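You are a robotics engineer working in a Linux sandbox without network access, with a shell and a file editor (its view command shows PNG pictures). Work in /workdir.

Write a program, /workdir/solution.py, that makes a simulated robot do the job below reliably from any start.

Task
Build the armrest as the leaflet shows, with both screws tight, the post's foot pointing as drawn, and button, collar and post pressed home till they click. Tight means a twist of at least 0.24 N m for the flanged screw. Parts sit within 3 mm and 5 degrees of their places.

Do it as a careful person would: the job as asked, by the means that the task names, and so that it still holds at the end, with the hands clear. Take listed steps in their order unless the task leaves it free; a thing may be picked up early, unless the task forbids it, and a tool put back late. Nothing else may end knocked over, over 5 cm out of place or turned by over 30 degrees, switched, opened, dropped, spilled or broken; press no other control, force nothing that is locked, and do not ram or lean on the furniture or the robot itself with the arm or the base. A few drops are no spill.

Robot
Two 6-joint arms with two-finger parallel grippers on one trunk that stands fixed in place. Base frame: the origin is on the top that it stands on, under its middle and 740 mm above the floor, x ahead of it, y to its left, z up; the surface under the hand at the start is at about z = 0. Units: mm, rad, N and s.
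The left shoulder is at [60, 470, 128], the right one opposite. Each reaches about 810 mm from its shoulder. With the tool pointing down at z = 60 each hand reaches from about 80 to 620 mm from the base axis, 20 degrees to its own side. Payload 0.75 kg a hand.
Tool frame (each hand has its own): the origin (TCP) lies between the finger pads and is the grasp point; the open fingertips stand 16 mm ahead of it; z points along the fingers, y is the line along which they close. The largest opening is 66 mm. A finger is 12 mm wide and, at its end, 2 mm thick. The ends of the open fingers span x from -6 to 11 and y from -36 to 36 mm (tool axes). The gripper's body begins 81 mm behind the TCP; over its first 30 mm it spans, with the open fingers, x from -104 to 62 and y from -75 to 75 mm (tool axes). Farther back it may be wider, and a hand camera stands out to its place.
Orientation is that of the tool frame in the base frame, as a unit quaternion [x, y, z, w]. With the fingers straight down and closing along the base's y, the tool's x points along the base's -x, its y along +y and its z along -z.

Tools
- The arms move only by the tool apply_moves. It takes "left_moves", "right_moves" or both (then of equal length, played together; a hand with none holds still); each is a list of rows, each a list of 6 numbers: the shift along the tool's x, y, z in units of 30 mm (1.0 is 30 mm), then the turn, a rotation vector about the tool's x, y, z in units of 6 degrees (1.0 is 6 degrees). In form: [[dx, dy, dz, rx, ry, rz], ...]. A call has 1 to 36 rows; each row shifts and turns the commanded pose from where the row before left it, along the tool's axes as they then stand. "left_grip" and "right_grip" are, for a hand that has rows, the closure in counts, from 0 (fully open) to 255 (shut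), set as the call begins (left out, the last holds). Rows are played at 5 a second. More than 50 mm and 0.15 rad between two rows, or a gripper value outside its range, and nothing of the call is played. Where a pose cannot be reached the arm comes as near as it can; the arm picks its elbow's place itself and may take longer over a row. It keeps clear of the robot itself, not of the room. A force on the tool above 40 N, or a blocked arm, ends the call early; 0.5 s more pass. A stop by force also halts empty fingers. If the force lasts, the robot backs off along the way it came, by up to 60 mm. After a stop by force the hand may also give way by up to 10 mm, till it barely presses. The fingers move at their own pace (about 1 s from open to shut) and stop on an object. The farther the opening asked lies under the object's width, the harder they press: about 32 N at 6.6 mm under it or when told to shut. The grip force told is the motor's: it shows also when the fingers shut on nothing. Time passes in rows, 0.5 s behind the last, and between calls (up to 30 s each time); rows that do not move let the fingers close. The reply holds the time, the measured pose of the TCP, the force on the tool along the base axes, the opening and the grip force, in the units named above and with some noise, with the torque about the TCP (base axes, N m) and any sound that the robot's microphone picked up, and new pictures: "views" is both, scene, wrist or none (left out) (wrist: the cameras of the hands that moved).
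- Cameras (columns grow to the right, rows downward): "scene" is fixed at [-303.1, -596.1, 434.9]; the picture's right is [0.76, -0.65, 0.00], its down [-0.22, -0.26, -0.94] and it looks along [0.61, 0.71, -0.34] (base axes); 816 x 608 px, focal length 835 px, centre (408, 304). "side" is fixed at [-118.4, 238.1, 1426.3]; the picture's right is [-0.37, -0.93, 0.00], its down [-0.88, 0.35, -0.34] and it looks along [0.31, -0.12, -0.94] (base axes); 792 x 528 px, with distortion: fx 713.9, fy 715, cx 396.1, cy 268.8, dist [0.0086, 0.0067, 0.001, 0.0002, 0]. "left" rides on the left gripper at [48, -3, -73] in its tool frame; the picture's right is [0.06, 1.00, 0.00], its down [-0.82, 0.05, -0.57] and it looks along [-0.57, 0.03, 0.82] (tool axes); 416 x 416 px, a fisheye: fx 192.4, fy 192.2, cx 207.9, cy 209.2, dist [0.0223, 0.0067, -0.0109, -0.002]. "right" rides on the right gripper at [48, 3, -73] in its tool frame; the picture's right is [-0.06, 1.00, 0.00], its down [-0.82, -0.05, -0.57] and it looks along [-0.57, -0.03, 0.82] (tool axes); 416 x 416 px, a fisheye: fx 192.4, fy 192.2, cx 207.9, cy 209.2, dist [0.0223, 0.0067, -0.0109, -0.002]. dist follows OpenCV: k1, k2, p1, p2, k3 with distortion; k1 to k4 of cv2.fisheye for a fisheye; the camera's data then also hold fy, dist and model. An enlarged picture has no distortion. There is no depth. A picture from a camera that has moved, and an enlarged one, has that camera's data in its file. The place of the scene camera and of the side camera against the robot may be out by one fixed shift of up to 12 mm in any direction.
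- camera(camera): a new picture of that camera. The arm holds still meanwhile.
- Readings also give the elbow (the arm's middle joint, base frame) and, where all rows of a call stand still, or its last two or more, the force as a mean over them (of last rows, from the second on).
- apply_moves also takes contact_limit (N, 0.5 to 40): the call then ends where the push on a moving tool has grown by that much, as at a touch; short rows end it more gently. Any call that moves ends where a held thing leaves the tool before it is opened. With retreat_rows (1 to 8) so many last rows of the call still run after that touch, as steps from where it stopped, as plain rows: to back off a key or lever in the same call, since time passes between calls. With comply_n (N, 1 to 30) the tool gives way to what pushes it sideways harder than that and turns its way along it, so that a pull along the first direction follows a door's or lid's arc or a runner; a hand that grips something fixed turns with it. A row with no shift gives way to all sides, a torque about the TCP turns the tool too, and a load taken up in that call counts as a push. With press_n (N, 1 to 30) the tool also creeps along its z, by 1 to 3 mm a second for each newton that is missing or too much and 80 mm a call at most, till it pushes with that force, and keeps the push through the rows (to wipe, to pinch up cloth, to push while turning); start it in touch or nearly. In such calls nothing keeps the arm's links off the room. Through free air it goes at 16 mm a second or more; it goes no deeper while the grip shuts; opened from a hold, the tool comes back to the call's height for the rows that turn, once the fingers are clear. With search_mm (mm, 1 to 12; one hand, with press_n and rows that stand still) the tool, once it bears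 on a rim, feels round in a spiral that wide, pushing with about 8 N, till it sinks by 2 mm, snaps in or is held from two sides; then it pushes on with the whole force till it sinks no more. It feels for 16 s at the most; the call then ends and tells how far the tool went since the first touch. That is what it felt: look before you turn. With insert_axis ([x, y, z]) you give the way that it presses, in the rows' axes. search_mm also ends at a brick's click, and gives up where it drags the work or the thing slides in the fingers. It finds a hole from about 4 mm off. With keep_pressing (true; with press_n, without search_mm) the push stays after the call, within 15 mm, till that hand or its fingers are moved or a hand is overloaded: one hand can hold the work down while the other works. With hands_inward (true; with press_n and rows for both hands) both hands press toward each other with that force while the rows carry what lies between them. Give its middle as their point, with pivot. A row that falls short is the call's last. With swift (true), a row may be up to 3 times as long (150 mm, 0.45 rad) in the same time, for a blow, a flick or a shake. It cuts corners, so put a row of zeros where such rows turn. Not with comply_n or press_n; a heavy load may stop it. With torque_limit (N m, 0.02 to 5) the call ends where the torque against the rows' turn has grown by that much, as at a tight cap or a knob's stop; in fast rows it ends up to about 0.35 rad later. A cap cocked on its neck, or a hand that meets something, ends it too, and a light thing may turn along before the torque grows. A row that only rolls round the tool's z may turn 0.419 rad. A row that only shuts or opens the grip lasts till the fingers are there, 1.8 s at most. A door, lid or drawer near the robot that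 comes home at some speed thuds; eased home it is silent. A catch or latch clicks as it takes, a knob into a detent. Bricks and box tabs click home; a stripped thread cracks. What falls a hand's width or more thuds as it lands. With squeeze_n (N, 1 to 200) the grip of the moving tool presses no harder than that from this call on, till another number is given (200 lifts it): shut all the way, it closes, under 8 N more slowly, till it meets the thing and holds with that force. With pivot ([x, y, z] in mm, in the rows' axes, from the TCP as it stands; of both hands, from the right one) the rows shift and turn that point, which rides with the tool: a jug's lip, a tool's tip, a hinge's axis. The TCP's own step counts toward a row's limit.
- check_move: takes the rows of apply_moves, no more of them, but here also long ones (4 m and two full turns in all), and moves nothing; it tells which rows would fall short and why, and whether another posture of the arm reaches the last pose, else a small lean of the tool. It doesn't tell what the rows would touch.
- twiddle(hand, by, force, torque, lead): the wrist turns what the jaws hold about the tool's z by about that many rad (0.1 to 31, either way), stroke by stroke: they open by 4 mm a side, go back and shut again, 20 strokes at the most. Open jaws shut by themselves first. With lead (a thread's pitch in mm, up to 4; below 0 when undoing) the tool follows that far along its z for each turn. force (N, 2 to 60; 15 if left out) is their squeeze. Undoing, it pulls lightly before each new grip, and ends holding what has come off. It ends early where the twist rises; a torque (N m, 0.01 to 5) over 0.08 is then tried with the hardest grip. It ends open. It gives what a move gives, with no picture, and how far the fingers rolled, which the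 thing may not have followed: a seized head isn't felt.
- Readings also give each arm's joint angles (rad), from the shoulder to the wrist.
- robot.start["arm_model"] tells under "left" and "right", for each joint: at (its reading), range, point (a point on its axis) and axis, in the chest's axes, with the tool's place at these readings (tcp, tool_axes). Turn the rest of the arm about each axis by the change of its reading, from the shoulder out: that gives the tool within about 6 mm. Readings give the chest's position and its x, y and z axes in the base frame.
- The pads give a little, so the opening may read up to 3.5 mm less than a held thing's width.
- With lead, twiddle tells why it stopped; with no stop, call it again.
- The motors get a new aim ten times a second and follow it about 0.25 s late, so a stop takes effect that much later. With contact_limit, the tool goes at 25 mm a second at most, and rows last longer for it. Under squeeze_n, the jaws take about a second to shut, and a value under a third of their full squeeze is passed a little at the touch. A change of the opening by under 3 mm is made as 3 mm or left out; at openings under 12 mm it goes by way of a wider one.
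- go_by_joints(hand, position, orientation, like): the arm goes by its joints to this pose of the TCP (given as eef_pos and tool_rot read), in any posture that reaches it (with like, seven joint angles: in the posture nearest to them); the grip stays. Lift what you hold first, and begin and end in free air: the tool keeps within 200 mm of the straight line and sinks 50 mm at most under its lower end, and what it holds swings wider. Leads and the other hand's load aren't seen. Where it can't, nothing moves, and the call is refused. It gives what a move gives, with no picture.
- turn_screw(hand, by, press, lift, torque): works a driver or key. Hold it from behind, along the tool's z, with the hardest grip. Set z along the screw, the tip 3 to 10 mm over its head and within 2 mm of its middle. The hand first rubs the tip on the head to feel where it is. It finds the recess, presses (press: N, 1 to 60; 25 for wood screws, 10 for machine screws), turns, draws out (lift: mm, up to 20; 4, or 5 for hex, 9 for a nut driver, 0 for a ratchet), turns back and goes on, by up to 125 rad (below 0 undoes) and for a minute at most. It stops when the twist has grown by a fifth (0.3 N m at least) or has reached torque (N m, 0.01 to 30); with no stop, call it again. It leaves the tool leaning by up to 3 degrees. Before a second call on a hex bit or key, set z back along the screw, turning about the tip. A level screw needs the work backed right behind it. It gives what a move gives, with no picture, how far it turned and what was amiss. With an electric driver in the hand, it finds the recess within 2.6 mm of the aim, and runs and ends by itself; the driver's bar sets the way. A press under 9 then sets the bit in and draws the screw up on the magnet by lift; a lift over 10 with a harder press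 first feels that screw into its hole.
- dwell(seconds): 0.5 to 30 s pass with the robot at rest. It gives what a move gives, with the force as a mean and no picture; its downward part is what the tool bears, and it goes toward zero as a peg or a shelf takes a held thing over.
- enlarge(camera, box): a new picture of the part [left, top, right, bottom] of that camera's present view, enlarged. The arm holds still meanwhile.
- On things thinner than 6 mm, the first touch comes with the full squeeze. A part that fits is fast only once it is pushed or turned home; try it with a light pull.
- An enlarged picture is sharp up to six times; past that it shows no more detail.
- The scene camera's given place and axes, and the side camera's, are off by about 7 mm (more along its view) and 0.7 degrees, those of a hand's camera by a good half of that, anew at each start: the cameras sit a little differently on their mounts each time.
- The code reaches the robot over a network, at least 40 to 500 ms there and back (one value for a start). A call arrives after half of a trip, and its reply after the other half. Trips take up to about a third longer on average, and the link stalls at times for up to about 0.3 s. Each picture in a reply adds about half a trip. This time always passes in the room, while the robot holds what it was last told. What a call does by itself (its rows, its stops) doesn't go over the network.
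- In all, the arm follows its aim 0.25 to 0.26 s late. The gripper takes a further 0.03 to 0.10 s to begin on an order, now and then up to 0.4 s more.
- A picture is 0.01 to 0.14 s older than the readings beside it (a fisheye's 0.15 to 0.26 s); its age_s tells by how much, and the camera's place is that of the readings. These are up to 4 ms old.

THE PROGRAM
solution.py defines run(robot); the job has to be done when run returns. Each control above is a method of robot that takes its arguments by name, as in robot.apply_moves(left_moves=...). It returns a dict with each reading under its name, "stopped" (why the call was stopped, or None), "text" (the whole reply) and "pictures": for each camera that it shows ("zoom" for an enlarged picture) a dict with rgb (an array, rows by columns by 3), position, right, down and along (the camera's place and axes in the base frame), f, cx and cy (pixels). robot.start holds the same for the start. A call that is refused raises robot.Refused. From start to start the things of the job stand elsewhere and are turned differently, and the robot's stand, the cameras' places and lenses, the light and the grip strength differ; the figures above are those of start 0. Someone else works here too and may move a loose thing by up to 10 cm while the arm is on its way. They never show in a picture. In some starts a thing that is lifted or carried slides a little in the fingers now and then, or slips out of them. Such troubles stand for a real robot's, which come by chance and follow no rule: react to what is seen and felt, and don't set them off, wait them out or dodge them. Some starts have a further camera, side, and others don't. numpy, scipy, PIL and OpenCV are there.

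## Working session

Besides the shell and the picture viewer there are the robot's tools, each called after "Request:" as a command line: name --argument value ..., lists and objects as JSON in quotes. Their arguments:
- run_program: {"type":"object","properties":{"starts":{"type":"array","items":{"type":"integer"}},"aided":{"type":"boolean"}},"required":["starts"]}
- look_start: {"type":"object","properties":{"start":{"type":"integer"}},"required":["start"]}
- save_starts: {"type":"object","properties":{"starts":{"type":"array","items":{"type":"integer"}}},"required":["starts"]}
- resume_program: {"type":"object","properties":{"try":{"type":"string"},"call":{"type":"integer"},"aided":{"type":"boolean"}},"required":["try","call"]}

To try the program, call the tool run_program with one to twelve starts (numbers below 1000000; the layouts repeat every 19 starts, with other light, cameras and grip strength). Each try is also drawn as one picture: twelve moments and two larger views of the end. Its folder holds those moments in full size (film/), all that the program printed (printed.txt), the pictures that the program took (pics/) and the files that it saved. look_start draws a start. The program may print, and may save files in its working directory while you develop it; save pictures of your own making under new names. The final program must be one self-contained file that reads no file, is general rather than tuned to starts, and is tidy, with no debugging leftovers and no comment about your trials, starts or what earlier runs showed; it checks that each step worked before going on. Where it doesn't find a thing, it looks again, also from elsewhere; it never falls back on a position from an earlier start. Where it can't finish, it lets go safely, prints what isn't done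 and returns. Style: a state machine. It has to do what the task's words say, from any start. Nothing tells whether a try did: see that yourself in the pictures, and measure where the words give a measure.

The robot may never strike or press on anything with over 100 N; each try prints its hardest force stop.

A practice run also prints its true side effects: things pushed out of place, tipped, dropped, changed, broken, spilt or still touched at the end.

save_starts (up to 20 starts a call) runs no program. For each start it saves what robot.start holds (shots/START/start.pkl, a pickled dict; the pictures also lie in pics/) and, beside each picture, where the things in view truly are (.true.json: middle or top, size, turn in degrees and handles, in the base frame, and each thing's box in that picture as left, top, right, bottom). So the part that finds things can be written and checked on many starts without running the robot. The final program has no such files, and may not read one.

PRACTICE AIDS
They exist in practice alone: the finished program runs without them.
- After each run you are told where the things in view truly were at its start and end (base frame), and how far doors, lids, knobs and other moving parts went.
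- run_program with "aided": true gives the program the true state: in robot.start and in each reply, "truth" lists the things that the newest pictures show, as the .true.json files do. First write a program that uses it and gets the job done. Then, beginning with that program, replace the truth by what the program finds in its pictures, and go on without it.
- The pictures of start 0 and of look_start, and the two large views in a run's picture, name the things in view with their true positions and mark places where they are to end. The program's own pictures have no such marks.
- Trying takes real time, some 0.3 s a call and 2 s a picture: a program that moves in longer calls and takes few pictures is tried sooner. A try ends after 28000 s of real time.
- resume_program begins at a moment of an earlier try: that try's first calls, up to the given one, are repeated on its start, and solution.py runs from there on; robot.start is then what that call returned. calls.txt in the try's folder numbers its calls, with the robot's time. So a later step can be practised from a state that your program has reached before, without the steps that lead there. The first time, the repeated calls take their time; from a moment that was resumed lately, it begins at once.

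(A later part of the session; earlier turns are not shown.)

Request:
run_program --starts '[59,61,62,63,64,65,66,69,73,74,75,77]'

```text
start 59: the program ran to its end; ended at 410 s after 284 calls; force stops 0; side effects: none; picture: runs/057_start59/film.png
truly, at the start (base frame, mm): backing plate middle [385.0, 190.0, 24.0], turned 0.0 degrees; arm sleeve middle [447.0, 333.0, 50.0], turned 39.0 degrees; button spring middle [217.0, -179.0, 13.0], turned -179.0 degrees; flanged screw middle [517.0, 106.0, 9.0], turned 122.0 degrees; flanged screw middle [246.0, -75.0, 9.0], turned 45.0 degrees; height button middle [283.0, -167.0, 11.0], turned -50.0 degrees; guide collar middle [174.0, -11.0, 9.0], turned -44.0 degrees; arm post middle [496.0, -161.0, 30.0], turned 0.0 degrees; cross screwdriver middle [360.0, -314.0, 15.0], turned 15.0 degrees; arm pad middle [395.0, -15.0, 31.0], turned -90.0 degrees; leaflet middle [679.0, 25.0, 133.0], turned -90.0 degrees
truly, at the end (base frame, mm): backing plate middle [409.0, 97.0, 40.0], turned -32.0 degrees; arm sleeve middle [447.0, 333.0, 50.0], turned 39.0 degrees; button spring middle [217.0, -179.0, 13.0], turned -179.0 degrees; flanged screw middle [517.0, 106.0, 9.0], turned 122.0 degrees; flanged screw middle [246.0, -75.0, 9.0], turned 45.0 degrees; height button middle [283.0, -167.0, 11.0], turned -50.0 degrees; guide collar middle [174.0, -11.0, 9.0], turned -44.0 degrees; arm post middle [496.0, -161.0, 30.0], turned 0.0 degrees; cross screwdriver middle [360.0, -314.0, 15.0], turned 15.0 degrees; insulating tape middle [685.0, 465.0, 10.0], turned -90.0 degrees
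laying the plate over the studs: the left hand was stopped: stopped in row 11 (left hand): the held thing left the tool; the commanded pose is now the measured one
laying the plate over the studs: no hand can take the plate as it lies
laying the plate over the studs: no hand can take the plate as it lies
laying the plate over the studs: no hand can take the plate as it lies
laying the plate over the studs: no hand can take the plate as it lies
laying the plate over the studs: no hand can take the plate as it lies
laying the plate over the studs: no hand can take the plate as it lies
laying the plate over the studs: no hand can take the plate as it lies
laying the plate over the studs: no hand can take the plate as it lies
laying the plate over the studs: no hand can take the plate as it lies
laying the plate over the studs: no hand can take the plate as it lies
laying the plate over the studs: no hand can take the plate as it lies
Not done: laying the plate over the studs; setting the sleeve over the studs; setting the screws in; running the screws down; tightening the screws; putting the screwdriver back; setting the spring in; pressing the button home; pressing the collar home; pressing the post home; taking the hands clear

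start 61: the program ran to its end; ended at 1336 s after 697 calls; force stops 0; side effects: none; picture: runs/057_start61/film.png
truly, at the start (base frame, mm): backing plate middle [285.0, 190.0, 24.0], turned 0.0 degrees; arm sleeve middle [308.0, 362.0, 50.0], turned -91.0 degrees; button spring middle [378.0, 61.0, 13.0], turned -119.0 degrees; flanged screw middle [186.0, -55.0, 21.0], turned -118.0 degrees; flanged screw middle [182.0, 285.0, 9.0], turned -163.0 degrees; height button middle [127.0, -68.0, 11.0], turned -128.0 degrees; guide collar middle [200.0, -210.0, 9.0], turned -11.0 degrees; arm post middle [383.0, -106.0, 28.0], turned 65.0 degrees; arm pad middle [295.0, -15.0, 31.0], turned -90.0 degrees; leaflet middle [579.0, 25.0, 133.0], turned -90.0 degrees; insulating tape middle [585.0, 465.0, 10.0], turned -90.0 degrees; cross screwdriver middle [229.0, -346.0, 15.0], turned -38.0 degrees
truly, at the end (base frame, mm): backing plate middle [295.0, -16.0, 40.0], turned 89.0 degrees; arm sleeve middle [294.0, -17.0, 92.0], turned -91.0 degrees; button spring middle [294.0, -69.0, 64.0], turned -87.0 degrees; flanged screw middle [294.0, -101.0, 47.0], turned -128.0 degrees; flanged screw middle [295.0, 69.0, 47.0], turned 22.0 degrees; height button middle [294.0, -70.0, 70.0], turned 142.0 degrees; guide collar middle [294.0, -17.0, 139.0], turned -91.0 degrees; arm post middle [331.0, -17.0, 129.0], turned -91.0 degrees; cross screwdriver middle [231.0, -349.0, 15.0], turned -38.0 degrees; insulating tape middle [585.0, 465.0, 10.0], turned -90.0 degrees; marker pen middle [605.0, -455.0, 9.0], turned -105.0 degrees
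pressing the post home: the right hand was stopped: stopped in row 5 (right hand): the held thing left the tool; the commanded pose is now the measured one
The armrest is built.

start 62: the program ran to its end; ended at 1177 s after 728 calls; force stops 1, the hardest at 42 N; side effects: none; picture: runs/057_start62/film.png
truly, at the start (base frame, mm): backing plate middle [385.0, 190.0, 24.0], turned 0.0 degrees; arm sleeve middle [369.0, 276.0, 50.0], turned -173.0 degrees; button spring middle [256.0, 92.0, 13.0], turned 65.0 degrees; flanged screw middle [179.0, -163.0, 9.0], turned -77.0 degrees; flanged screw middle [274.0, -255.0, 9.0], turned 138.0 degrees; height button middle [286.0, 44.0, 11.0], turned -114.0 degrees; guide collar middle [530.0, -139.0, 9.0], turned 66.0 degrees; arm post middle [530.0, -230.0, 22.0], turned 90.0 degrees; cross screwdriver middle [334.0, -333.0, 15.0], turned -12.0 degrees; arm pad middle [395.0, -15.0, 31.0], turned -90.0 degrees; leaflet middle [666.0, 50.0, 133.0], turned -86.0 degrees
truly, at the end (base frame, mm): backing plate middle [394.0, -15.0, 40.0], turned 90.0 degrees; arm sleeve middle [395.0, -15.0, 92.0], turned -90.0 degrees; button spring middle [395.0, -68.0, 64.0], turned 80.0 degrees; flanged screw middle [396.0, 71.0, 47.0], turned 93.0 degrees; flanged screw middle [394.0, -99.0, 47.0], turned 12.0 degrees; height button middle [395.0, -68.0, 70.0], turned -80.0 degrees; guide collar middle [395.0, -15.0, 139.0], turned 90.0 degrees; arm post middle [432.0, -16.0, 129.0], turned -91.0 degrees; cross screwdriver middle [332.0, -335.0, 15.0], turned -12.0 degrees; insulating tape middle [685.0, 465.0, 10.0], turned -90.0 degrees
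The armrest is built.

start 63: the program ran to its end; ended at 1310 s after 770 calls; force stops 0; side effects: none; picture: runs/057_start63/film.png
truly, at the start (base frame, mm): backing plate middle [385.0, 190.0, 24.0], turned 0.0 degrees; arm sleeve middle [466.0, 344.0, 50.0], turned 16.0 degrees; button spring middle [536.0, -183.0, 13.0], turned -151.0 degrees; flanged screw middle [260.0, -254.0, 9.0], turned 17.0 degrees; flanged screw middle [308.0, -79.0, 6.0], turned -98.0 degrees; height button middle [253.0, -135.0, 11.0], turned -132.0 degrees; guide collar middle [523.0, -29.0, 9.0], turned -34.0 degrees; arm post middle [450.0, -253.0, 41.0], turned -139.0 degrees; arm pad middle [395.0, -15.0, 31.0], turned -90.0 degrees; cross screwdriver middle [375.0, -325.0, 15.0], turned -1.0 degrees; leaflet middle [679.0, 25.0, 133.0], turned -90.0 degrees
truly, at the end (base frame, mm): backing plate middle [395.0, -14.0, 40.0], turned -91.0 degrees; arm sleeve middle [395.0, -14.0, 92.0], turned -90.0 degrees; button spring middle [395.0, -67.0, 64.0], turned -28.0 degrees; flanged screw middle [394.0, -100.0, 47.0], turned -70.0 degrees; flanged screw middle [396.0, 70.0, 47.0], turned -146.0 degrees; height button middle [395.0, -67.0, 70.0], turned -117.0 degrees; guide collar middle [395.0, -14.0, 139.0], turned -91.0 degrees; arm post middle [431.0, -15.0, 129.0], turned -91.0 degrees; cross screwdriver middle [376.0, -322.0, 15.0], turned -1.0 degrees; insulating tape middle [685.0, 465.0, 10.0], turned -90.0 degrees
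The armrest is built.

start 64: the program ran to its end; ended at 1236 s after 658 calls; force stops 0; side effects: none; picture: runs/057_start64/film.png
truly, at the start (base frame, mm): backing plate middle [385.0, 190.0, 24.0], turned 0.0 degrees; arm sleeve middle [459.0, 363.0, 50.0], turned -100.0 degrees; button spring middle [265.0, -142.0, 13.0], turned 66.0 degrees; flanged screw middle [430.0, -167.0, 9.0], turned -127.0 degrees; flanged screw middle [294.0, 109.0, 9.0], turned 53.0 degrees; height button middle [228.0, -52.0, 11.0], turned -90.0 degrees; guide collar middle [328.0, -210.0, 9.0], turned -95.0 degrees; arm post middle [503.0, -185.0, 22.0], turned 125.0 degrees; arm pad middle [395.0, -15.0, 31.0], turned -90.0 degrees; cross screwdriver middle [379.0, -355.0, 15.0], turned 17.0 degrees; leaflet middle [679.0, 25.0, 133.0], turned -90.0 degrees
truly, at the end (base frame, mm): backing plate middle [394.0, -15.0, 40.0], turned -90.0 degrees; arm sleeve middle [394.0, -15.0, 92.0], turned -90.0 degrees; button spring middle [394.0, -68.0, 64.0], turned -139.0 degrees; flanged screw middle [394.0, -100.0, 47.0], turned 60.0 degrees; flanged screw middle [394.0, 70.0, 47.0], turned 91.0 degrees; height button middle [394.0, -68.0, 70.0], turned -180.0 degrees; guide collar middle [394.0, -15.0, 139.0], turned 90.0 degrees; arm post middle [430.0, -16.0, 129.0], turned -90.0 degrees; cross screwdriver middle [381.0, -353.0, 15.0], turned 18.0 degrees; insulating tape middle [685.0, 465.0, 10.0], turned -90.0 degrees
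The armrest is built.

start 65: the program ran to its end; ended at 1216 s after 692 calls; force stops 0; side effects: none; picture: runs/057_start65/film.png
truly, at the start (base frame, mm): backing plate middle [385.0, 190.0, 24.0], turned 0.0 degrees; arm sleeve middle [450.0, 358.0, 50.0], turned 84.0 degrees; button spring middle [281.0, 97.0, 13.0], turned -64.0 degrees; flanged screw middle [315.0, -45.0, 9.0], turned 142.0 degrees; flanged screw middle [279.0, 260.0, 9.0], turned -27.0 degrees; height button middle [316.0, 4.0, 11.0], turned -121.0 degrees; guide collar middle [143.0, 41.0, 9.0], turned -53.0 degrees; arm post middle [270.0, -148.0, 22.0], turned 93.0 degrees; cross screwdriver middle [379.0, -345.0, 15.0], turned -36.0 degrees; marker pen middle [705.0, -455.0, 9.0], turned -105.0 degrees; leaflet middle [647.0, 126.0, 133.0], turned -86.0 degrees; arm pad middle [395.0, -15.0, 31.0], turned -90.0 degrees; insulating tape middle [685.0, 465.0, 10.0], turned -90.0 degrees
truly, at the end (base frame, mm): backing plate middle [396.0, -14.0, 40.0], turned -90.0 degrees; arm sleeve middle [396.0, -14.0, 92.0], turned -90.0 degrees; button spring middle [395.0, -67.0, 64.0], turned -45.0 degrees; flanged screw middle [395.0, -99.0, 47.0], turned 88.0 degrees; flanged screw middle [396.0, 71.0, 47.0], turned 164.0 degrees; height button middle [395.0, -67.0, 70.0], turned -30.0 degrees; guide collar middle [396.0, -14.0, 139.0], turned -90.0 degrees; arm post middle [432.0, -15.0, 129.0], turned -91.0 degrees; cross screwdriver middle [374.0, -341.0, 15.0], turned -36.0 degrees; insulating tape middle [685.0, 465.0, 10.0], turned -90.0 degrees; leaflet middle [647.0, 126.0, 133.0], turned -86.0 degrees
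The armrest is built.

start 66: the program ran to its end; ended at 1265 s after 805 calls; force stops 0; side effects: none; picture: runs/057_start66/film.png
truly, at the start (base frame, mm): backing plate middle [335.0, 290.0, 24.0], turned 0.0 degrees; arm sleeve middle [336.0, 374.0, 50.0], turned 179.0 degrees; button spring middle [481.0, 67.0, 13.0], turned 84.0 degrees; flanged screw middle [454.0, 152.0, 9.0], turned -1.0 degrees; flanged screw middle [192.0, -148.0, 9.0], turned 110.0 degrees; height button middle [466.0, 1.0, 11.0], turned -86.0 degrees; guide collar middle [141.0, -27.0, 9.0], turned 25.0 degrees; arm post middle [403.0, -144.0, 22.0], turned -82.0 degrees; cross screwdriver middle [325.0, -226.0, 15.0], turned -4.0 degrees; arm pad middle [345.0, 85.0, 31.0], turned -90.0 degrees; leaflet middle [614.0, 115.0, 133.0], turned -93.0 degrees
truly, at the end (base frame, mm): backing plate middle [345.0, 86.0, 40.0], turned -90.0 degrees; arm sleeve middle [345.0, 85.0, 92.0], turned -90.0 degrees; button spring middle [345.0, 32.0, 64.0], turned -120.0 degrees; flanged screw middle [346.0, 171.0, 47.0], turned 21.0 degrees; flanged screw middle [345.0, 1.0, 47.0], turned 112.0 degrees; height button middle [345.0, 32.0, 70.0], turned -36.0 degrees; guide collar middle [345.0, 85.0, 139.0], turned 90.0 degrees; arm post middle [382.0, 85.0, 129.0], turned -91.0 degrees; cross screwdriver middle [327.0, -229.0, 15.0], turned -3.0 degrees; arm pad middle [345.0, 86.0, 31.0], turned -90.0 degrees; leaflet middle [614.0, 115.0, 133.0], turned -93.0 degrees; insulating tape middle [635.0, 565.0, 10.0], turned -90.0 degrees; marker pen middle [655.0, -355.0, 9.0], turned -105.0 degrees
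tightening the screws: the screwdriver has swung in the fingers
The armrest is built.

start 69: the program ran to its end; ended at 1075 s after 712 calls; force stops 0; side effects: none; picture: runs/057_start69/film.png
truly, at the start (base frame, mm): backing plate middle [385.0, 190.0, 24.0], turned 0.0 degrees; arm sleeve middle [278.0, 370.0, 50.0], turned 4.0 degrees; button spring middle [475.0, 32.0, 5.0], turned 90.0 degrees; flanged screw middle [286.0, 275.0, 9.0], turned -22.0 degrees; flanged screw middle [469.0, -17.0, 9.0], turned 66.0 degrees; height button middle [541.0, -282.0, 11.0], turned 25.0 degrees; guide collar middle [124.0, -84.0, 9.0], turned 155.0 degrees; arm post middle [473.0, -205.0, 22.0], turned 105.0 degrees; arm pad middle [395.0, -15.0, 31.0], turned -90.0 degrees; cross screwdriver middle [316.0, -358.0, 15.0], turned 4.0 degrees; leaflet middle [677.0, 85.0, 133.0], turned -91.0 degrees
truly, at the end (base frame, mm): backing plate middle [394.0, -14.0, 40.0], turned -90.0 degrees; arm sleeve middle [395.0, -15.0, 92.0], turned -90.0 degrees; button spring middle [394.0, -68.0, 64.0], turned -135.0 degrees; flanged screw middle [396.0, 70.0, 47.0], turned -151.0 degrees; flanged screw middle [394.0, -100.0, 47.0], turned -16.0 degrees; height button middle [394.0, -68.0, 70.0], turned -19.0 degrees; guide collar middle [395.0, -15.0, 139.0], turned 90.0 degrees; arm post middle [431.0, -16.0, 129.0], turned -91.0 degrees; cross screwdriver middle [314.0, -356.0, 15.0], turned 4.0 degrees; insulating tape middle [685.0, 465.0, 10.0], turned -90.0 degrees
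The armrest is built.

start 73: the program ran to its end; ended at 1051 s after 684 calls; force stops 0; side effects: none; picture: runs/057_start73/film.png
truly, at the start (base frame, mm): backing plate middle [335.0, 240.0, 24.0], turned 0.0 degrees; arm sleeve middle [345.0, 418.0, 50.0], turned -88.0 degrees; button spring middle [277.0, -190.0, 13.0], turned 46.0 degrees; flanged screw middle [159.0, -22.0, 9.0], turned 92.0 degrees; flanged screw middle [506.0, -44.0, 9.0], turned -107.0 degrees; height button middle [498.0, -88.0, 11.0], turned -179.0 degrees; guide collar middle [443.0, -101.0, 9.0], turned 82.0 degrees; arm post middle [433.0, 23.0, 29.0], turned 15.0 degrees; arm pad middle [345.0, 35.0, 31.0], turned -90.0 degrees; cross screwdriver middle [448.0, -235.0, 15.0], turned 27.0 degrees; leaflet middle [629.0, 75.0, 133.0], turned -90.0 degrees
truly, at the end (base frame, mm): backing plate middle [345.0, 34.0, 40.0], turned -91.0 degrees; arm sleeve middle [345.0, 33.0, 92.0], turned -91.0 degrees; button spring middle [344.0, -19.0, 64.0], turned -172.0 degrees; flanged screw middle [346.0, 119.0, 47.0], turned -159.0 degrees; flanged screw middle [344.0, -51.0, 47.0], turned 38.0 degrees; height button middle [344.0, -20.0, 70.0], turned -119.0 degrees; guide collar middle [345.0, 33.0, 139.0], turned 89.0 degrees; arm post middle [382.0, 32.0, 129.0], turned -92.0 degrees; cross screwdriver middle [447.0, -234.0, 15.0], turned 28.0 degrees; insulating tape middle [635.0, 515.0, 10.0], turned -90.0 degrees; arm pad middle [345.0, 34.0, 31.0], turned -91.0 degrees; marker pen middle [655.0, -405.0, 9.0], turned -105.0 degrees
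The armrest is built.

start 74: the program ran to its end; ended at 1157 s after 783 calls; force stops 0; side effects: none; picture: runs/057_start74/film.png
truly, at the start (base frame, mm): backing plate middle [335.0, 240.0, 24.0], turned 0.0 degrees; arm sleeve middle [360.0, 360.0, 50.0], turned 161.0 degrees; button spring middle [226.0, -84.0, 13.0], turned -170.0 degrees; flanged screw middle [268.0, 136.0, 9.0], turned -17.0 degrees; flanged screw middle [152.0, 136.0, 9.0], turned -168.0 degrees; height button middle [513.0, -217.0, 11.0], turned -42.0 degrees; guide collar middle [153.0, -214.0, 9.0], turned 99.0 degrees; arm post middle [480.0, -63.0, 29.0], turned 12.0 degrees; arm pad middle [345.0, 35.0, 31.0], turned -90.0 degrees; cross screwdriver middle [456.0, -301.0, 15.0], turned 12.0 degrees; leaflet middle [619.0, 101.0, 133.0], turned -87.0 degrees
truly, at the end (base frame, mm): backing plate middle [345.0, 35.0, 40.0], turned -90.0 degrees; arm sleeve middle [345.0, 35.0, 92.0], turned -90.0 degrees; button spring middle [345.0, -18.0, 64.0], turned -165.0 degrees; flanged screw middle [346.0, 120.0, 47.0], turned -19.0 degrees; flanged screw middle [345.0, -50.0, 47.0], turned 131.0 degrees; height button middle [345.0, -18.0, 70.0], turned 94.0 degrees; guide collar middle [345.0, 35.0, 139.0], turned 90.0 degrees; arm post middle [382.0, 35.0, 129.0], turned -90.0 degrees; cross screwdriver middle [462.0, -301.0, 15.0], turned 9.0 degrees; insulating tape middle [635.0, 515.0, 10.0], turned -90.0 degrees; arm pad middle [346.0, 35.0, 31.0], turned -90.0 degrees; leaflet middle [621.0, 103.0, 133.0], turned -87.0 degrees; marker pen middle [655.0, -405.0, 9.0], turned -105.0 degrees
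running the screws down: the right hand was stopped: out of reach
tightening the screws: the screwdriver has swung in the fingers
The armrest is built.

start 75: the program ran to its end; ended at 1150 s after 815 calls; force stops 0; side effects: none; picture: runs/057_start75/film.png
truly, at the start (base frame, mm): backing plate middle [385.0, 190.0, 24.0], turned 0.0 degrees; arm sleeve middle [267.0, 312.0, 50.0], turned 139.0 degrees; button spring middle [426.0, -206.0, 13.0], turned 52.0 degrees; flanged screw middle [316.0, -246.0, 9.0], turned -73.0 degrees; flanged screw middle [484.0, 107.0, 9.0], turned 68.0 degrees; height button middle [248.0, -135.0, 11.0], turned 157.0 degrees; guide collar middle [121.0, -143.0, 9.0], turned -117.0 degrees; arm post middle [510.0, -82.0, 28.0], turned 6.0 degrees; arm pad middle [395.0, -15.0, 31.0], turned -90.0 degrees; cross screwdriver middle [445.0, -321.0, 15.0], turned 23.0 degrees; leaflet middle [679.0, 25.0, 133.0], turned -90.0 degrees
truly, at the end (base frame, mm): backing plate middle [394.0, -16.0, 40.0], turned -90.0 degrees; arm sleeve middle [394.0, -16.0, 92.0], turned -90.0 degrees; button spring middle [394.0, -69.0, 64.0], turned 171.0 degrees; flanged screw middle [394.0, -101.0, 47.0], turned 22.0 degrees; flanged screw middle [394.0, 69.0, 47.0], turned -31.0 degrees; height button middle [394.0, -69.0, 70.0], turned 159.0 degrees; guide collar middle [394.0, -16.0, 139.0], turned 90.0 degrees; arm post middle [431.0, -17.0, 129.0], turned -90.0 degrees; cross screwdriver middle [444.0, -325.0, 15.0], turned 23.0 degrees; insulating tape middle [685.0, 465.0, 10.0], turned -90.0 degrees
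pressing the collar home: the collar does not go in
The armrest is built.

start 77: the program ran to its end; ended at 1291 s after 887 calls; force stops 0; side effects: none; picture: runs/057_start77/film.png
truly, at the start (base frame, mm): backing plate middle [385.0, 240.0, 24.0], turned 0.0 degrees; arm sleeve middle [324.0, 425.0, 50.0], turned 60.0 degrees; button spring middle [245.0, -217.0, 13.0], turned 121.0 degrees; flanged screw middle [234.0, 2.0, 9.0], turned -16.0 degrees; flanged screw middle [237.0, -148.0, 9.0], turned -43.0 degrees; height button middle [298.0, 108.0, 11.0], turned 76.0 degrees; guide collar middle [487.0, -4.0, 13.0], turned 98.0 degrees; arm post middle [519.0, 18.0, 39.0], turned 96.0 degrees; arm pad middle [395.0, 35.0, 31.0], turned -90.0 degrees; cross screwdriver middle [447.0, -292.0, 15.0], turned -13.0 degrees; leaflet middle [676.0, 78.0, 133.0], turned -88.0 degrees
truly, at the end (base frame, mm): backing plate middle [395.0, 36.0, 40.0], turned -90.0 degrees; arm sleeve middle [395.0, 36.0, 92.0], turned -90.0 degrees; button spring middle [394.0, -17.0, 64.0], turned -90.0 degrees; flanged screw middle [396.0, 121.0, 47.0], turned 158.0 degrees; flanged screw middle [394.0, -49.0, 47.0], turned 71.0 degrees; height button middle [395.0, -17.0, 70.0], turned 151.0 degrees; guide collar middle [395.0, 36.0, 139.0], turned 90.0 degrees; arm post middle [432.0, 36.0, 129.0], turned -90.0 degrees; cross screwdriver middle [447.0, -293.0, 15.0], turned -13.0 degrees; arm pad middle [395.0, 36.0, 31.0], turned -91.0 degrees; insulating tape middle [685.0, 515.0, 10.0], turned -90.0 degrees
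The armrest is built.
```

View /workdir/runs/057_start59/film.png

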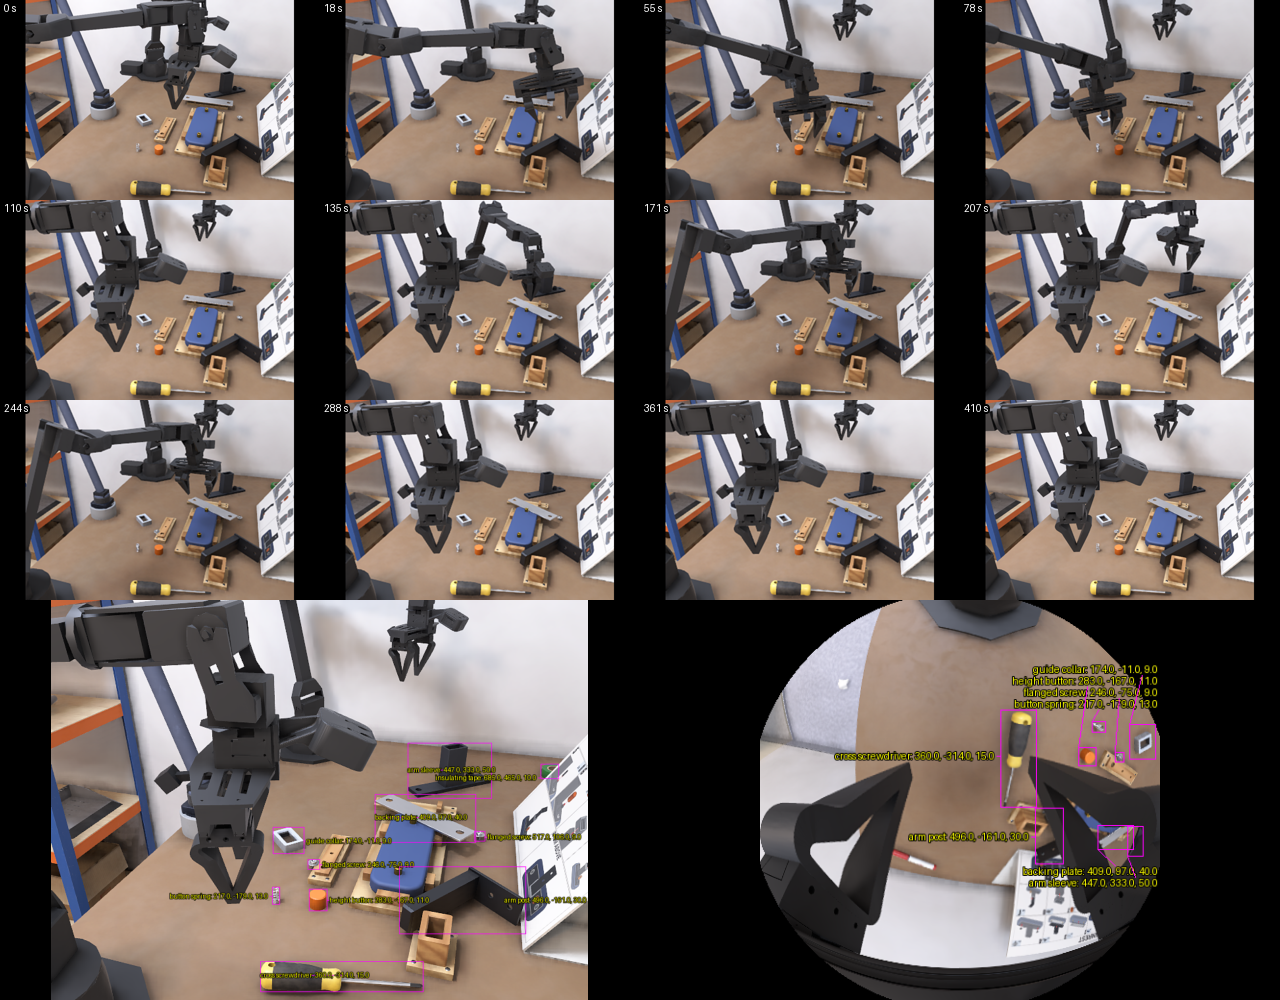

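```bash
cd /workdir && cp solution.py tmp/good_057.py && rm -rf tmp/dev_057 && cp -r dev tmp/dev_057 && ls runs/057_start59 runs/057_start59/film && cat runs/057_start59/calls.txt | awk '{print substr($0,1,150)}' | sed -n '30,130p'
```

```text
runs/057_start59:
calls.txt
film
film.png
pics
printed.txt
solution.py

runs/057_start59/film:
00_0s.png
01_18s.png
02_55s.png
03_78s.png
04_110s.png
05_135s.png
06_171s.png
07_207s.png
08_244s.png
09_288s.png
10_361s.png
11_410s.png
30 31.4 s enlarge
31 50.2 s apply_moves
32 54.1 s apply_moves
33 55.0 s apply_moves
34 55.1 s camera
35 55.4 s enlarge
36 59.1 s apply_moves
37 59.9 s apply_moves
38 60.0 s camera
39 60.3 s enlarge
40 64.9 s apply_moves
41 65.7 s apply_moves
42 65.9 s camera
43 66.1 s enlarge
44 70.6 s apply_moves
45 71.5 s apply_moves
46 71.6 s camera
47 71.9 s enlarge
48 77.6 s apply_moves
49 78.6 s apply_moves
50 78.8 s camera
51 79.0 s enlarge
52 85.3 s apply_moves
53 88.9 s apply_moves
54 89.7 s apply_moves
55 89.9 s camera
56 90.1 s enlarge
57 94.6 s apply_moves
58 95.5 s apply_moves
59 95.6 s camera
60 95.8 s enlarge
61 109.9 s apply_moves
62 113.2 s apply_moves
63 114.1 s apply_moves
64 114.2 s camera
65 114.5 s enlarge
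66 114.8 s enlarge
67 115.0 s enlarge
68 118.7 s apply_moves
69 121.2 s apply_moves
70 122.1 s apply_moves
71 122.3 s camera
72 122.5 s enlarge
73 124.8 s apply_moves
74 125.6 s apply_moves
75 127.3 s apply_moves
76 128.9 s apply_moves
77 129.7 s apply_moves
78 131.6 s apply_moves
79 135.2 s apply_moves
80 136.1 s apply_moves
81 137.2 s apply_moves
82 138.0 s apply_moves
83 139.1 s go_by_joints
84 142.1 s apply_moves
85 145.5 s apply_moves
86 146.3 s apply_moves
87 146.5 s camera
88 146.7 s enlarge
89 147.0 s enlarge
90 147.3 s enlarge
91 151.0 s apply_moves
92 153.7 s apply_moves
93 154.6 s apply_moves
94 154.8 s camera
95 155.0 s enlarge
96 157.7 s apply_moves
97 158.5 s apply_moves
98 158.7 s camera
99 158.9 s enlarge
100 162.5 s apply_moves
101 163.4 s apply_moves
102 166.7 s apply_moves
103 170.1 s apply_moves
104 170.9 s apply_moves
105 171.2 s camera
106 171.4 s enlarge
107 171.7 s enlarge
108 171.9 s enlarge
109 175.6 s apply_moves
110 178.1 s apply_moves
111 179.0 s apply_moves
112 179.1 s camera
113 179.4 s enlarge
114 182.7 s apply_moves
115 183.5 s apply_moves
116 183.7 s camera
117 183.9 s enlarge
118 185.8 s apply_moves
119 186.7 s apply_moves
120 190.9 s apply_moves
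121 194.2 s apply_moves
122 195.1 s apply_moves
123 195.2 s camera
124 195.4 s enlarge
125 195.7 s enlarge
126 196.0 s enlarge
127 199.6 s apply_moves
128 202.2 s apply_moves
129 203.1 s apply_moves
130 203.3 s camera
```

```bash
cd /workdir && wc -l dev/m_*.py && cat dev/m_skill.py
```

```text
    88 dev/m_cell.py
   193 dev/m_find.py
   104 dev/m_geom.py
   424 dev/m_hand.py
   177 dev/m_job.py
    90 dev/m_kin.py
    77 dev/m_move.py
   161 dev/m_parts.py
   229 dev/m_plan.py
   202 dev/m_screw.py
   226 dev/m_shapes.py
   287 dev/m_skill.py
   151 dev/m_stock.py
   406 dev/m_vision.py
   265 dev/m_work.py
  3080 total
from m_stock import *


# ---------------------------------------------------------------------------
# Handling: taking a part, turning it over if need be, putting it down
# ---------------------------------------------------------------------------
class Handler(Finder):
    SNUG = (4, 2.5)         # how far each finger opens where a part is let go

    def inspect(self, hand, thing):
        """Measures a loose thing from where the hand stands; tells whether it is still there."""
        kind = thing.kind
        self.look(hand, (thing.middle, kind.radius + 16))
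        sights, fits = [self.sight(hand.views[-1], thing)], []
        aloft = np.all(np.abs(apply(inv(self.jig), thing.middle) - (0, 0, PAD_TOP + 100)) < (45, 125, 100))     # on the pad
        for start in [thing.T] if kind.flip is None else [thing.T, thing.T @ kind.flip]:
            lean = max(kind.lean, 4 * aloft)
            prior = spread((8, 8, 0.7 * lean), (lean, lean, 8), offset=start[:3, :3] @ kind.middle)
            fits.append(scored(sights, kind, self.match(hand, thing, start if aloft else kind.resting(start), prior)))
        fit = max(fits, key=lambda fit: fit.score)
        self.note("inspect", hand, thing, fit)
        if fit.score > (0.55 if aloft else 1.1 if kind.levels else 0.75):
            thing.T = fit.T
            self.turned_round(hand, thing)
        else:
            thing.lose()
        return thing.T is not None

    def turned_round(self, hand, thing, least=-math.inf):
        """Whether a part's key shows better at its other end, and by the `least` evidence; if so, its pose is put right."""
        key, screens, evidence = thing.kind.key, self.screens(thing), []
        poses = [thing.T, thing.T @ pose(R=about(EZ, 180))]
        for T in poses if key else ():
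            view = hand.picture(apply(T, key.rows[:, :3].mean(0)), 26)
            hand.views.remove(view)
            share = fit_shape([view], key, T, spread(1, 0.2), screens, (9, 5, 3)).share
            evidence.append((share - 0.4) * len(seen_edges(view, key, T, screens)[0]))
            self.note("key", hand, share, evidence[-1])
        if key and evidence[1] > max(evidence[0] + 8, least):
            thing.T = poses[1]
        return thing.T is poses[1]

    def measure_hold(self, hand):
        """Measures how the part sits in the fingers, from the present pictures; it may have slid or swung."""
        T, thing = hand.T, hand.held
        place, pinch = T @ hand.hold, apply(T @ hand.hold, hand.source.grasp.point)
        lever = pinch - place[:3, 3]
        prior = spread((2, 0.8, 2), (2, 2 if thing.kind.ragged else 5, 2), T[:3, :3], lever) + hand.felt * spread((99, 99, 0.3), 99)
        if thing.kind.ragged:
            prior += spread((99, 99, 0.2), 99, frame(pinch - (T @ hand.mount)[:3, 3], T[:3, 1]), lever)
        fit = self.match(hand, thing, place, prior)
        starts = [shifted(place, -slide * EZ) for slide in (7, 14, 21) if fit.share < 0.75 and slide < thing.kind.radius / 3]
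        starts += [pose(pinch, about(T[:3, 1], swing)) @ pose(-pinch) @ place for swing in (0, 20, -20) if fit.share < 0.6]
        for start in starts:
            other = self.match(hand, thing, start, spread((4, 0.8, 4), (3, 9, 3), T[:3, :3], lever))
            fit = other if other.share > fit.share + 0.12 and other.count > 0.8 * fit.count else fit
        self.note("hold", hand, thing, fit)
        if fit.share > 0.35:
            hand.hold = inv(T) @ fit.T
        return fit.share > 0.35

    def tool_for(self, hand, place):
        """The tool's pose that puts the held part at a place."""
        return hand.held.kind.nearest(place, hand.T @ hand.hold) @ inv(hand.hold)

    # -- taking --------------------------------------------------------------
    def fetch(self, thing, offers):
        """Takes a thing with one of the grasps that `offers` lists, with their costs, for each hand."""
        for _ in range(9):
            if thing.T is None:
                self.search()
            if thing.T is None:
                hidden = thing.last is None or (self.post.T is not None and math.dist(thing.last, self.post.middle) < 110)
                if not (hidden and self.move_aside(self.post)):
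                    raise Trouble(f"the {thing.kind.name} is nowhere to be seen")
                continue
            if any(self.burdens(other, thing) and self.move_aside(other, thing) for other in self.loose(but=thing)):
                continue
            take = self.best_take(thing, thing.T, offers)
            if take is None:
                self.rearrange(thing, offers)
            elif self.pick(thing, take):
                return take.hand
        raise Trouble(f"the {thing.kind.name} could not be taken")

    def loose(self, but):
        return [thing for thing in self.things if thing is not but and not thing.fixed and thing.T is not None]

    def burdens(self, other, thing):
        """Whether lifting a thing would lift the other one too."""
        room, balls = Room([(other.kind.shape, other.T)]), thing.balls()
        lifted = min(room.clearance(balls + (0, 0, height, 0)) for height in range(6, 41, 3))
        return lifted < np.clip(room.clearance(balls), 0, 3) - 2.5

    def best_take(self, thing, place, offers, **options):
        takes = [Planner(self, hand, thing).cheapest(costs, thing.kind.alike(place), **options) for hand, costs in offers.items()]
        return min((take for take in takes if take), key=lambda take: take.cost, default=None)

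    def pick(self, thing, stance):
        """Tells whether the thing is in the hand; if not, where it lies has been measured anew."""
        hand, grasp = stance.hand, stance.grasp
        self.note("pick", hand, thing.kind.name, grasp.width, angle(stance.T[:3, 2], -EZ), stance.cost, stance.opening)
        self.attempt = stance
        self.travel(hand, stance.backed, stance.opening)
        if not self.inspect(hand, thing):
            return False
        place = thing.kind.nearest(thing.T, stance.place)
        T = place @ grasp.tool
        if (max(apart(T, stance.T)) > 12 or hand.line(T) is None or hand.joints_for(shifted(T, 28 * EZ)) is None
                or min(Planner(self, hand, thing).elbow_room(T, stance.opening, place, stance.berth)) < -1.2 - 0.8 * thing.daring):
            return False
        hand.move(T @ pose(-16 * EZ))
        hand.settle(T @ pose(-16 * EZ), TIP, 1.8, 2, within=4)
        hand.move(T, 6)
        hand.settle(T, TIP, 1.0, 1.5, within=1.0)
        if grasp.ledge:
            hand.lower(apply(T, TIP)[2] - grasp.ledge - 1.5, TIP, 4)
        self.note("at grasp", hand, gap(hand.T @ pose(TIP), T @ pose(TIP))[:3], hand.force)
        hand.pause(opening=0, squeeze_n=200)
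        hand.pause()
        self.note("closed", hand, hand.opening, hand.squeeze, grasp.width)
        if abs(hand.opening - grasp.width + 1.5) > 4:
            hand.pause(opening=stance.opening)
            hand.back_off(Stance.BACK)
            hand.mishaps[grasp] += 1
            thing.lose()
            return False
        stance.place, stance.T, hold = place, T, inv(hand.T) @ place
        if thing is self.driver and self.home is None:
            self.home = place
        hand.held, hand.hold, hand.source, hand.felt = thing, shifted(hold, -apply(hold, grasp.point)[1] * EY), stance, False
        thing.daring = 0
        if hand.burden(hand.q) > Hand.LIFTS:
            hand.glide(Planner(self, hand).hoist(), 9, free=False)
        else:
            hand.move(shifted(hand.T, 28 * EZ), 8)
        if not self.still_holds(hand):
            raise Trouble(f"the {thing.kind.name} slipped out of the fingers")
        return True

    def still_holds(self, hand):
        """Whether the fingers still have their part; if not, it counts as lost."""
        if hand.held and hand.opening < 2:
            hand.held.T = self.where(hand.held)
            hand.held.lose()
            hand.held = None
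        return hand.held is not None

    # -- putting down ----------------------------------------------------------
    def release(self, hand, opening):
        hand.held.T, hand.held = self.where(hand.held), None
        hand.pause(opening=opening)
        hand.back_off(Stance.BACK)

    def put(self, stance):
        """Sets the held thing down gently in this stance."""
        hand, thing = stance.hand, stance.hand.held
        self.travel(hand, stance.lifted)
        self.look(hand, (apply(self.where(thing), thing.kind.middle), thing.kind.radius + 14))
        self.measure_hold(hand)
        T = self.tool_for(hand, stance.place)
        fingers = placed_balls(T, hand_balls(stance.opening))
        T = shifted(T, max(0, 1 - (fingers[:, 2] - fingers[:, 3]).min()) * EZ)
        if max(apart(T, stance.T)) > 30 or hand.line(shifted(T, 8 * EZ)) is None or hand.joints_for(T) is None:
            T = stance.T
        hand.move(hand.over(T, TIP, 9), 6)
        hand.lower(apply(T, TIP)[2], TIP, 5)
        self.note("put", hand, thing.kind.name, apply(hand.T, TIP) - apply(T, TIP), hand.force)
        self.release(hand, stance.opening)
        thing.lose()

    def let_go(self, hand):
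        """The last resort: lowers the held thing where the hand is till it touches, and opens."""
        thing = hand.held
        for _ in range(30):
            if not hand.touching and apply(self.where(thing), thing.kind.points)[:, 2].min() > 1:
                hand.glide([hand.sunk(8, TIP)], 4, free=False)
        self.release(hand, hand.opening + 9)
        thing.lose()

    def free_spots(self, thing, crews, shun=None):
        """Roomy spots on the bench, the handiest first. A hand of each crew reaches them; none is near the thing to shun."""
        room = Planner(self, self.hands[0], thing).room
        grid = level_grid(np.arange(110, 560, 15), np.arange(-420, 421, 15), 0).reshape(-1, 3)
        free = room.distances(grid + 10 * EZ, slice(None)).min(0)
        worth = np.minimum(free, thing.kind.radius + 45) - 0.04 * np.linalg.norm(grid - thing.middle, axis=1)
        worth[free < 0.4 * thing.kind.radius + 22] = -np.inf
        for crew in crews:
            worth -= np.min([hand.chain.strain(grid) for hand in crew], 0)
        if shun:
            worth[Room([(shun.kind.shape, shun.T)]).distances(grid, slice(None)).min(0) < thing.kind.radius + 85] = -np.inf
        for _ in range(14):
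            if np.isfinite(worth.max()):
                spot = grid[worth.argmax()]
                worth[np.linalg.norm(grid - spot, axis=1) < 55] = -np.inf
                yield spot

    def placings(self, thing, spot):
        """The poses in which a thing can be let go on a spot, each with the pose that it then rests in."""
        kind, room = thing.kind, Planner(self, self.hands[0], thing).room
        for start in kind.rests + kind.topples:
            rest = max(kind.rests, key=lambda rest: np.sum(rest[:3, :3] * start[:3, :3]))
            for yaw in [0] if kind.round and abs(start[2, 2]) > 0.99 else range(0, 360, 30):
                spin = pose(spot, about(EZ, yaw))
                if room.clearance(Thing(kind, spin @ start).balls(), 20) > 12:
                    yield spin @ start, spin @ rest

    def plan_shift(self, thing, start, offers=None, shun=None, shifts=1):
        """Cost and stances of taking a thing from `start` to a free spot, or None.

        With `offers`, one of those grasps is to suit the thing after so many shifts."""
        planners = [Planner(self, hand, thing) for hand in self.hands]
        takes = {planner: found for planner in planners if (found := planner.stances(thing.kind.alike(start)))}
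        crews = [[planner.hand for planner in takes]]
        if offers and shifts == 1:
            crews.append([hand for hand in offers if offers[hand]])
        plans = []
        for count, spot in enumerate(self.free_spots(thing, crews, shun) if all(crews) else ()):
            for place, rest in self.placings(thing, spot):
                puts = [(planner.cheapest({grasp: take.cost for grasp, take in found.items()}, thing.kind.alike(place), plays=self.SNUG), found)
                        for planner, found in takes.items()]
                for put, found in puts:
                    if put and shifts > 1:
                        if self.plan_shift(thing, rest, offers, shun):
                            return put.cost, found[put.grasp], put
                    elif onward := put and (self.best_take(thing, rest, offers) if offers else put):
                        plans.append((put.cost + onward.cost + count / 2, found[put.grasp], put))
            if count >= 3 and (plans or shifts > 1):
                break
        return min(plans, key=lambda plan: plan[0], default=None)

    def shift(self, thing, plan):
        """Carries out such a plan. Things that lay close may have been propped, so they are looked for anew."""
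        _, take, put = plan
        if self.pick(thing, take):
            near = Room([(thing.kind.shape, take.place)])
            self.put(put)
            for other in self.loose(but=thing):
                if near.clearance(other.balls()) < 4:
                    other.lose()
            self.search()

    def move_aside(self, thing, shun=None):
        """Tells whether there was a way to take a thing elsewhere."""
        plan = None if thing.fixed or thing.T is None else self.plan_shift(thing, thing.T, shun=shun)
        if plan:
            self.shift(thing, plan)
        return plan is not None

    def hinders(self, other, thing):
        """Whether a thing could be taken somehow if the other were not there."""
        T, other.T = other.T, None
        free = self.best_take(thing, thing.T, {hand: dict.fromkeys(thing.kind.grasps, 0) for hand in self.hands})
        other.T = T
        return free is not None

    def rearrange(self, thing, offers, shun=None):
        """Lays a thing so that it can be taken as needed, or clears away the part that is in the way."""
        plan = self.plan_shift(thing, thing.T, offers, shun) or self.plan_shift(thing, thing.T, offers, shun, 2)
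        if plan:
            self.shift(thing, plan)
            return
        gaps = {other: Room([(other.kind.shape, other.T)]).clearance(thing.balls(), 90) for other in self.loose(but=thing)}
        near = (other for other in sorted(gaps, key=gaps.get) if gaps[other] < 4 or (gaps[other] < 80 and self.hinders(other, thing)))
        if any(self.move_aside(other, thing) for other in near):
            return
        if thing.daring == 2:
            thing.lose()
            raise Trouble(f"no hand can take the {thing.kind.name} as it lies")
        thing.daring += 1

    def homes(self):
        """Poses that count as the screwdriver's place, in groups, the nearest first."""
        for far in (0, 12, 25):
            yield [T for way in range(0, 360, 45 if far else 360) for T in DRIVER.alike(shifted(self.home, far * about(EZ, way) @ EX))]

    def put_back(self, hand):
        """Sets the held thing down: the screwdriver in its place, a part where it was taken or on a free spot."""
        thing, stance = hand.held, hand.source
        if thing is self.driver:
            groups = self.homes()
        elif apply(stance.place, thing.kind.points)[:, 2].min() > 30:
            groups = ([T for place, _ in self.placings(thing, spot) for T in thing.kind.alike(place)] for spot in self.free_spots(thing, [[hand]]))
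        else:
            groups = ()
        puts = (Planner(self, hand, thing).cheapest({stance.grasp: 0}, places, plays=self.SNUG) for places in groups)
        self.put(next((put for put in puts if put), stance))
```

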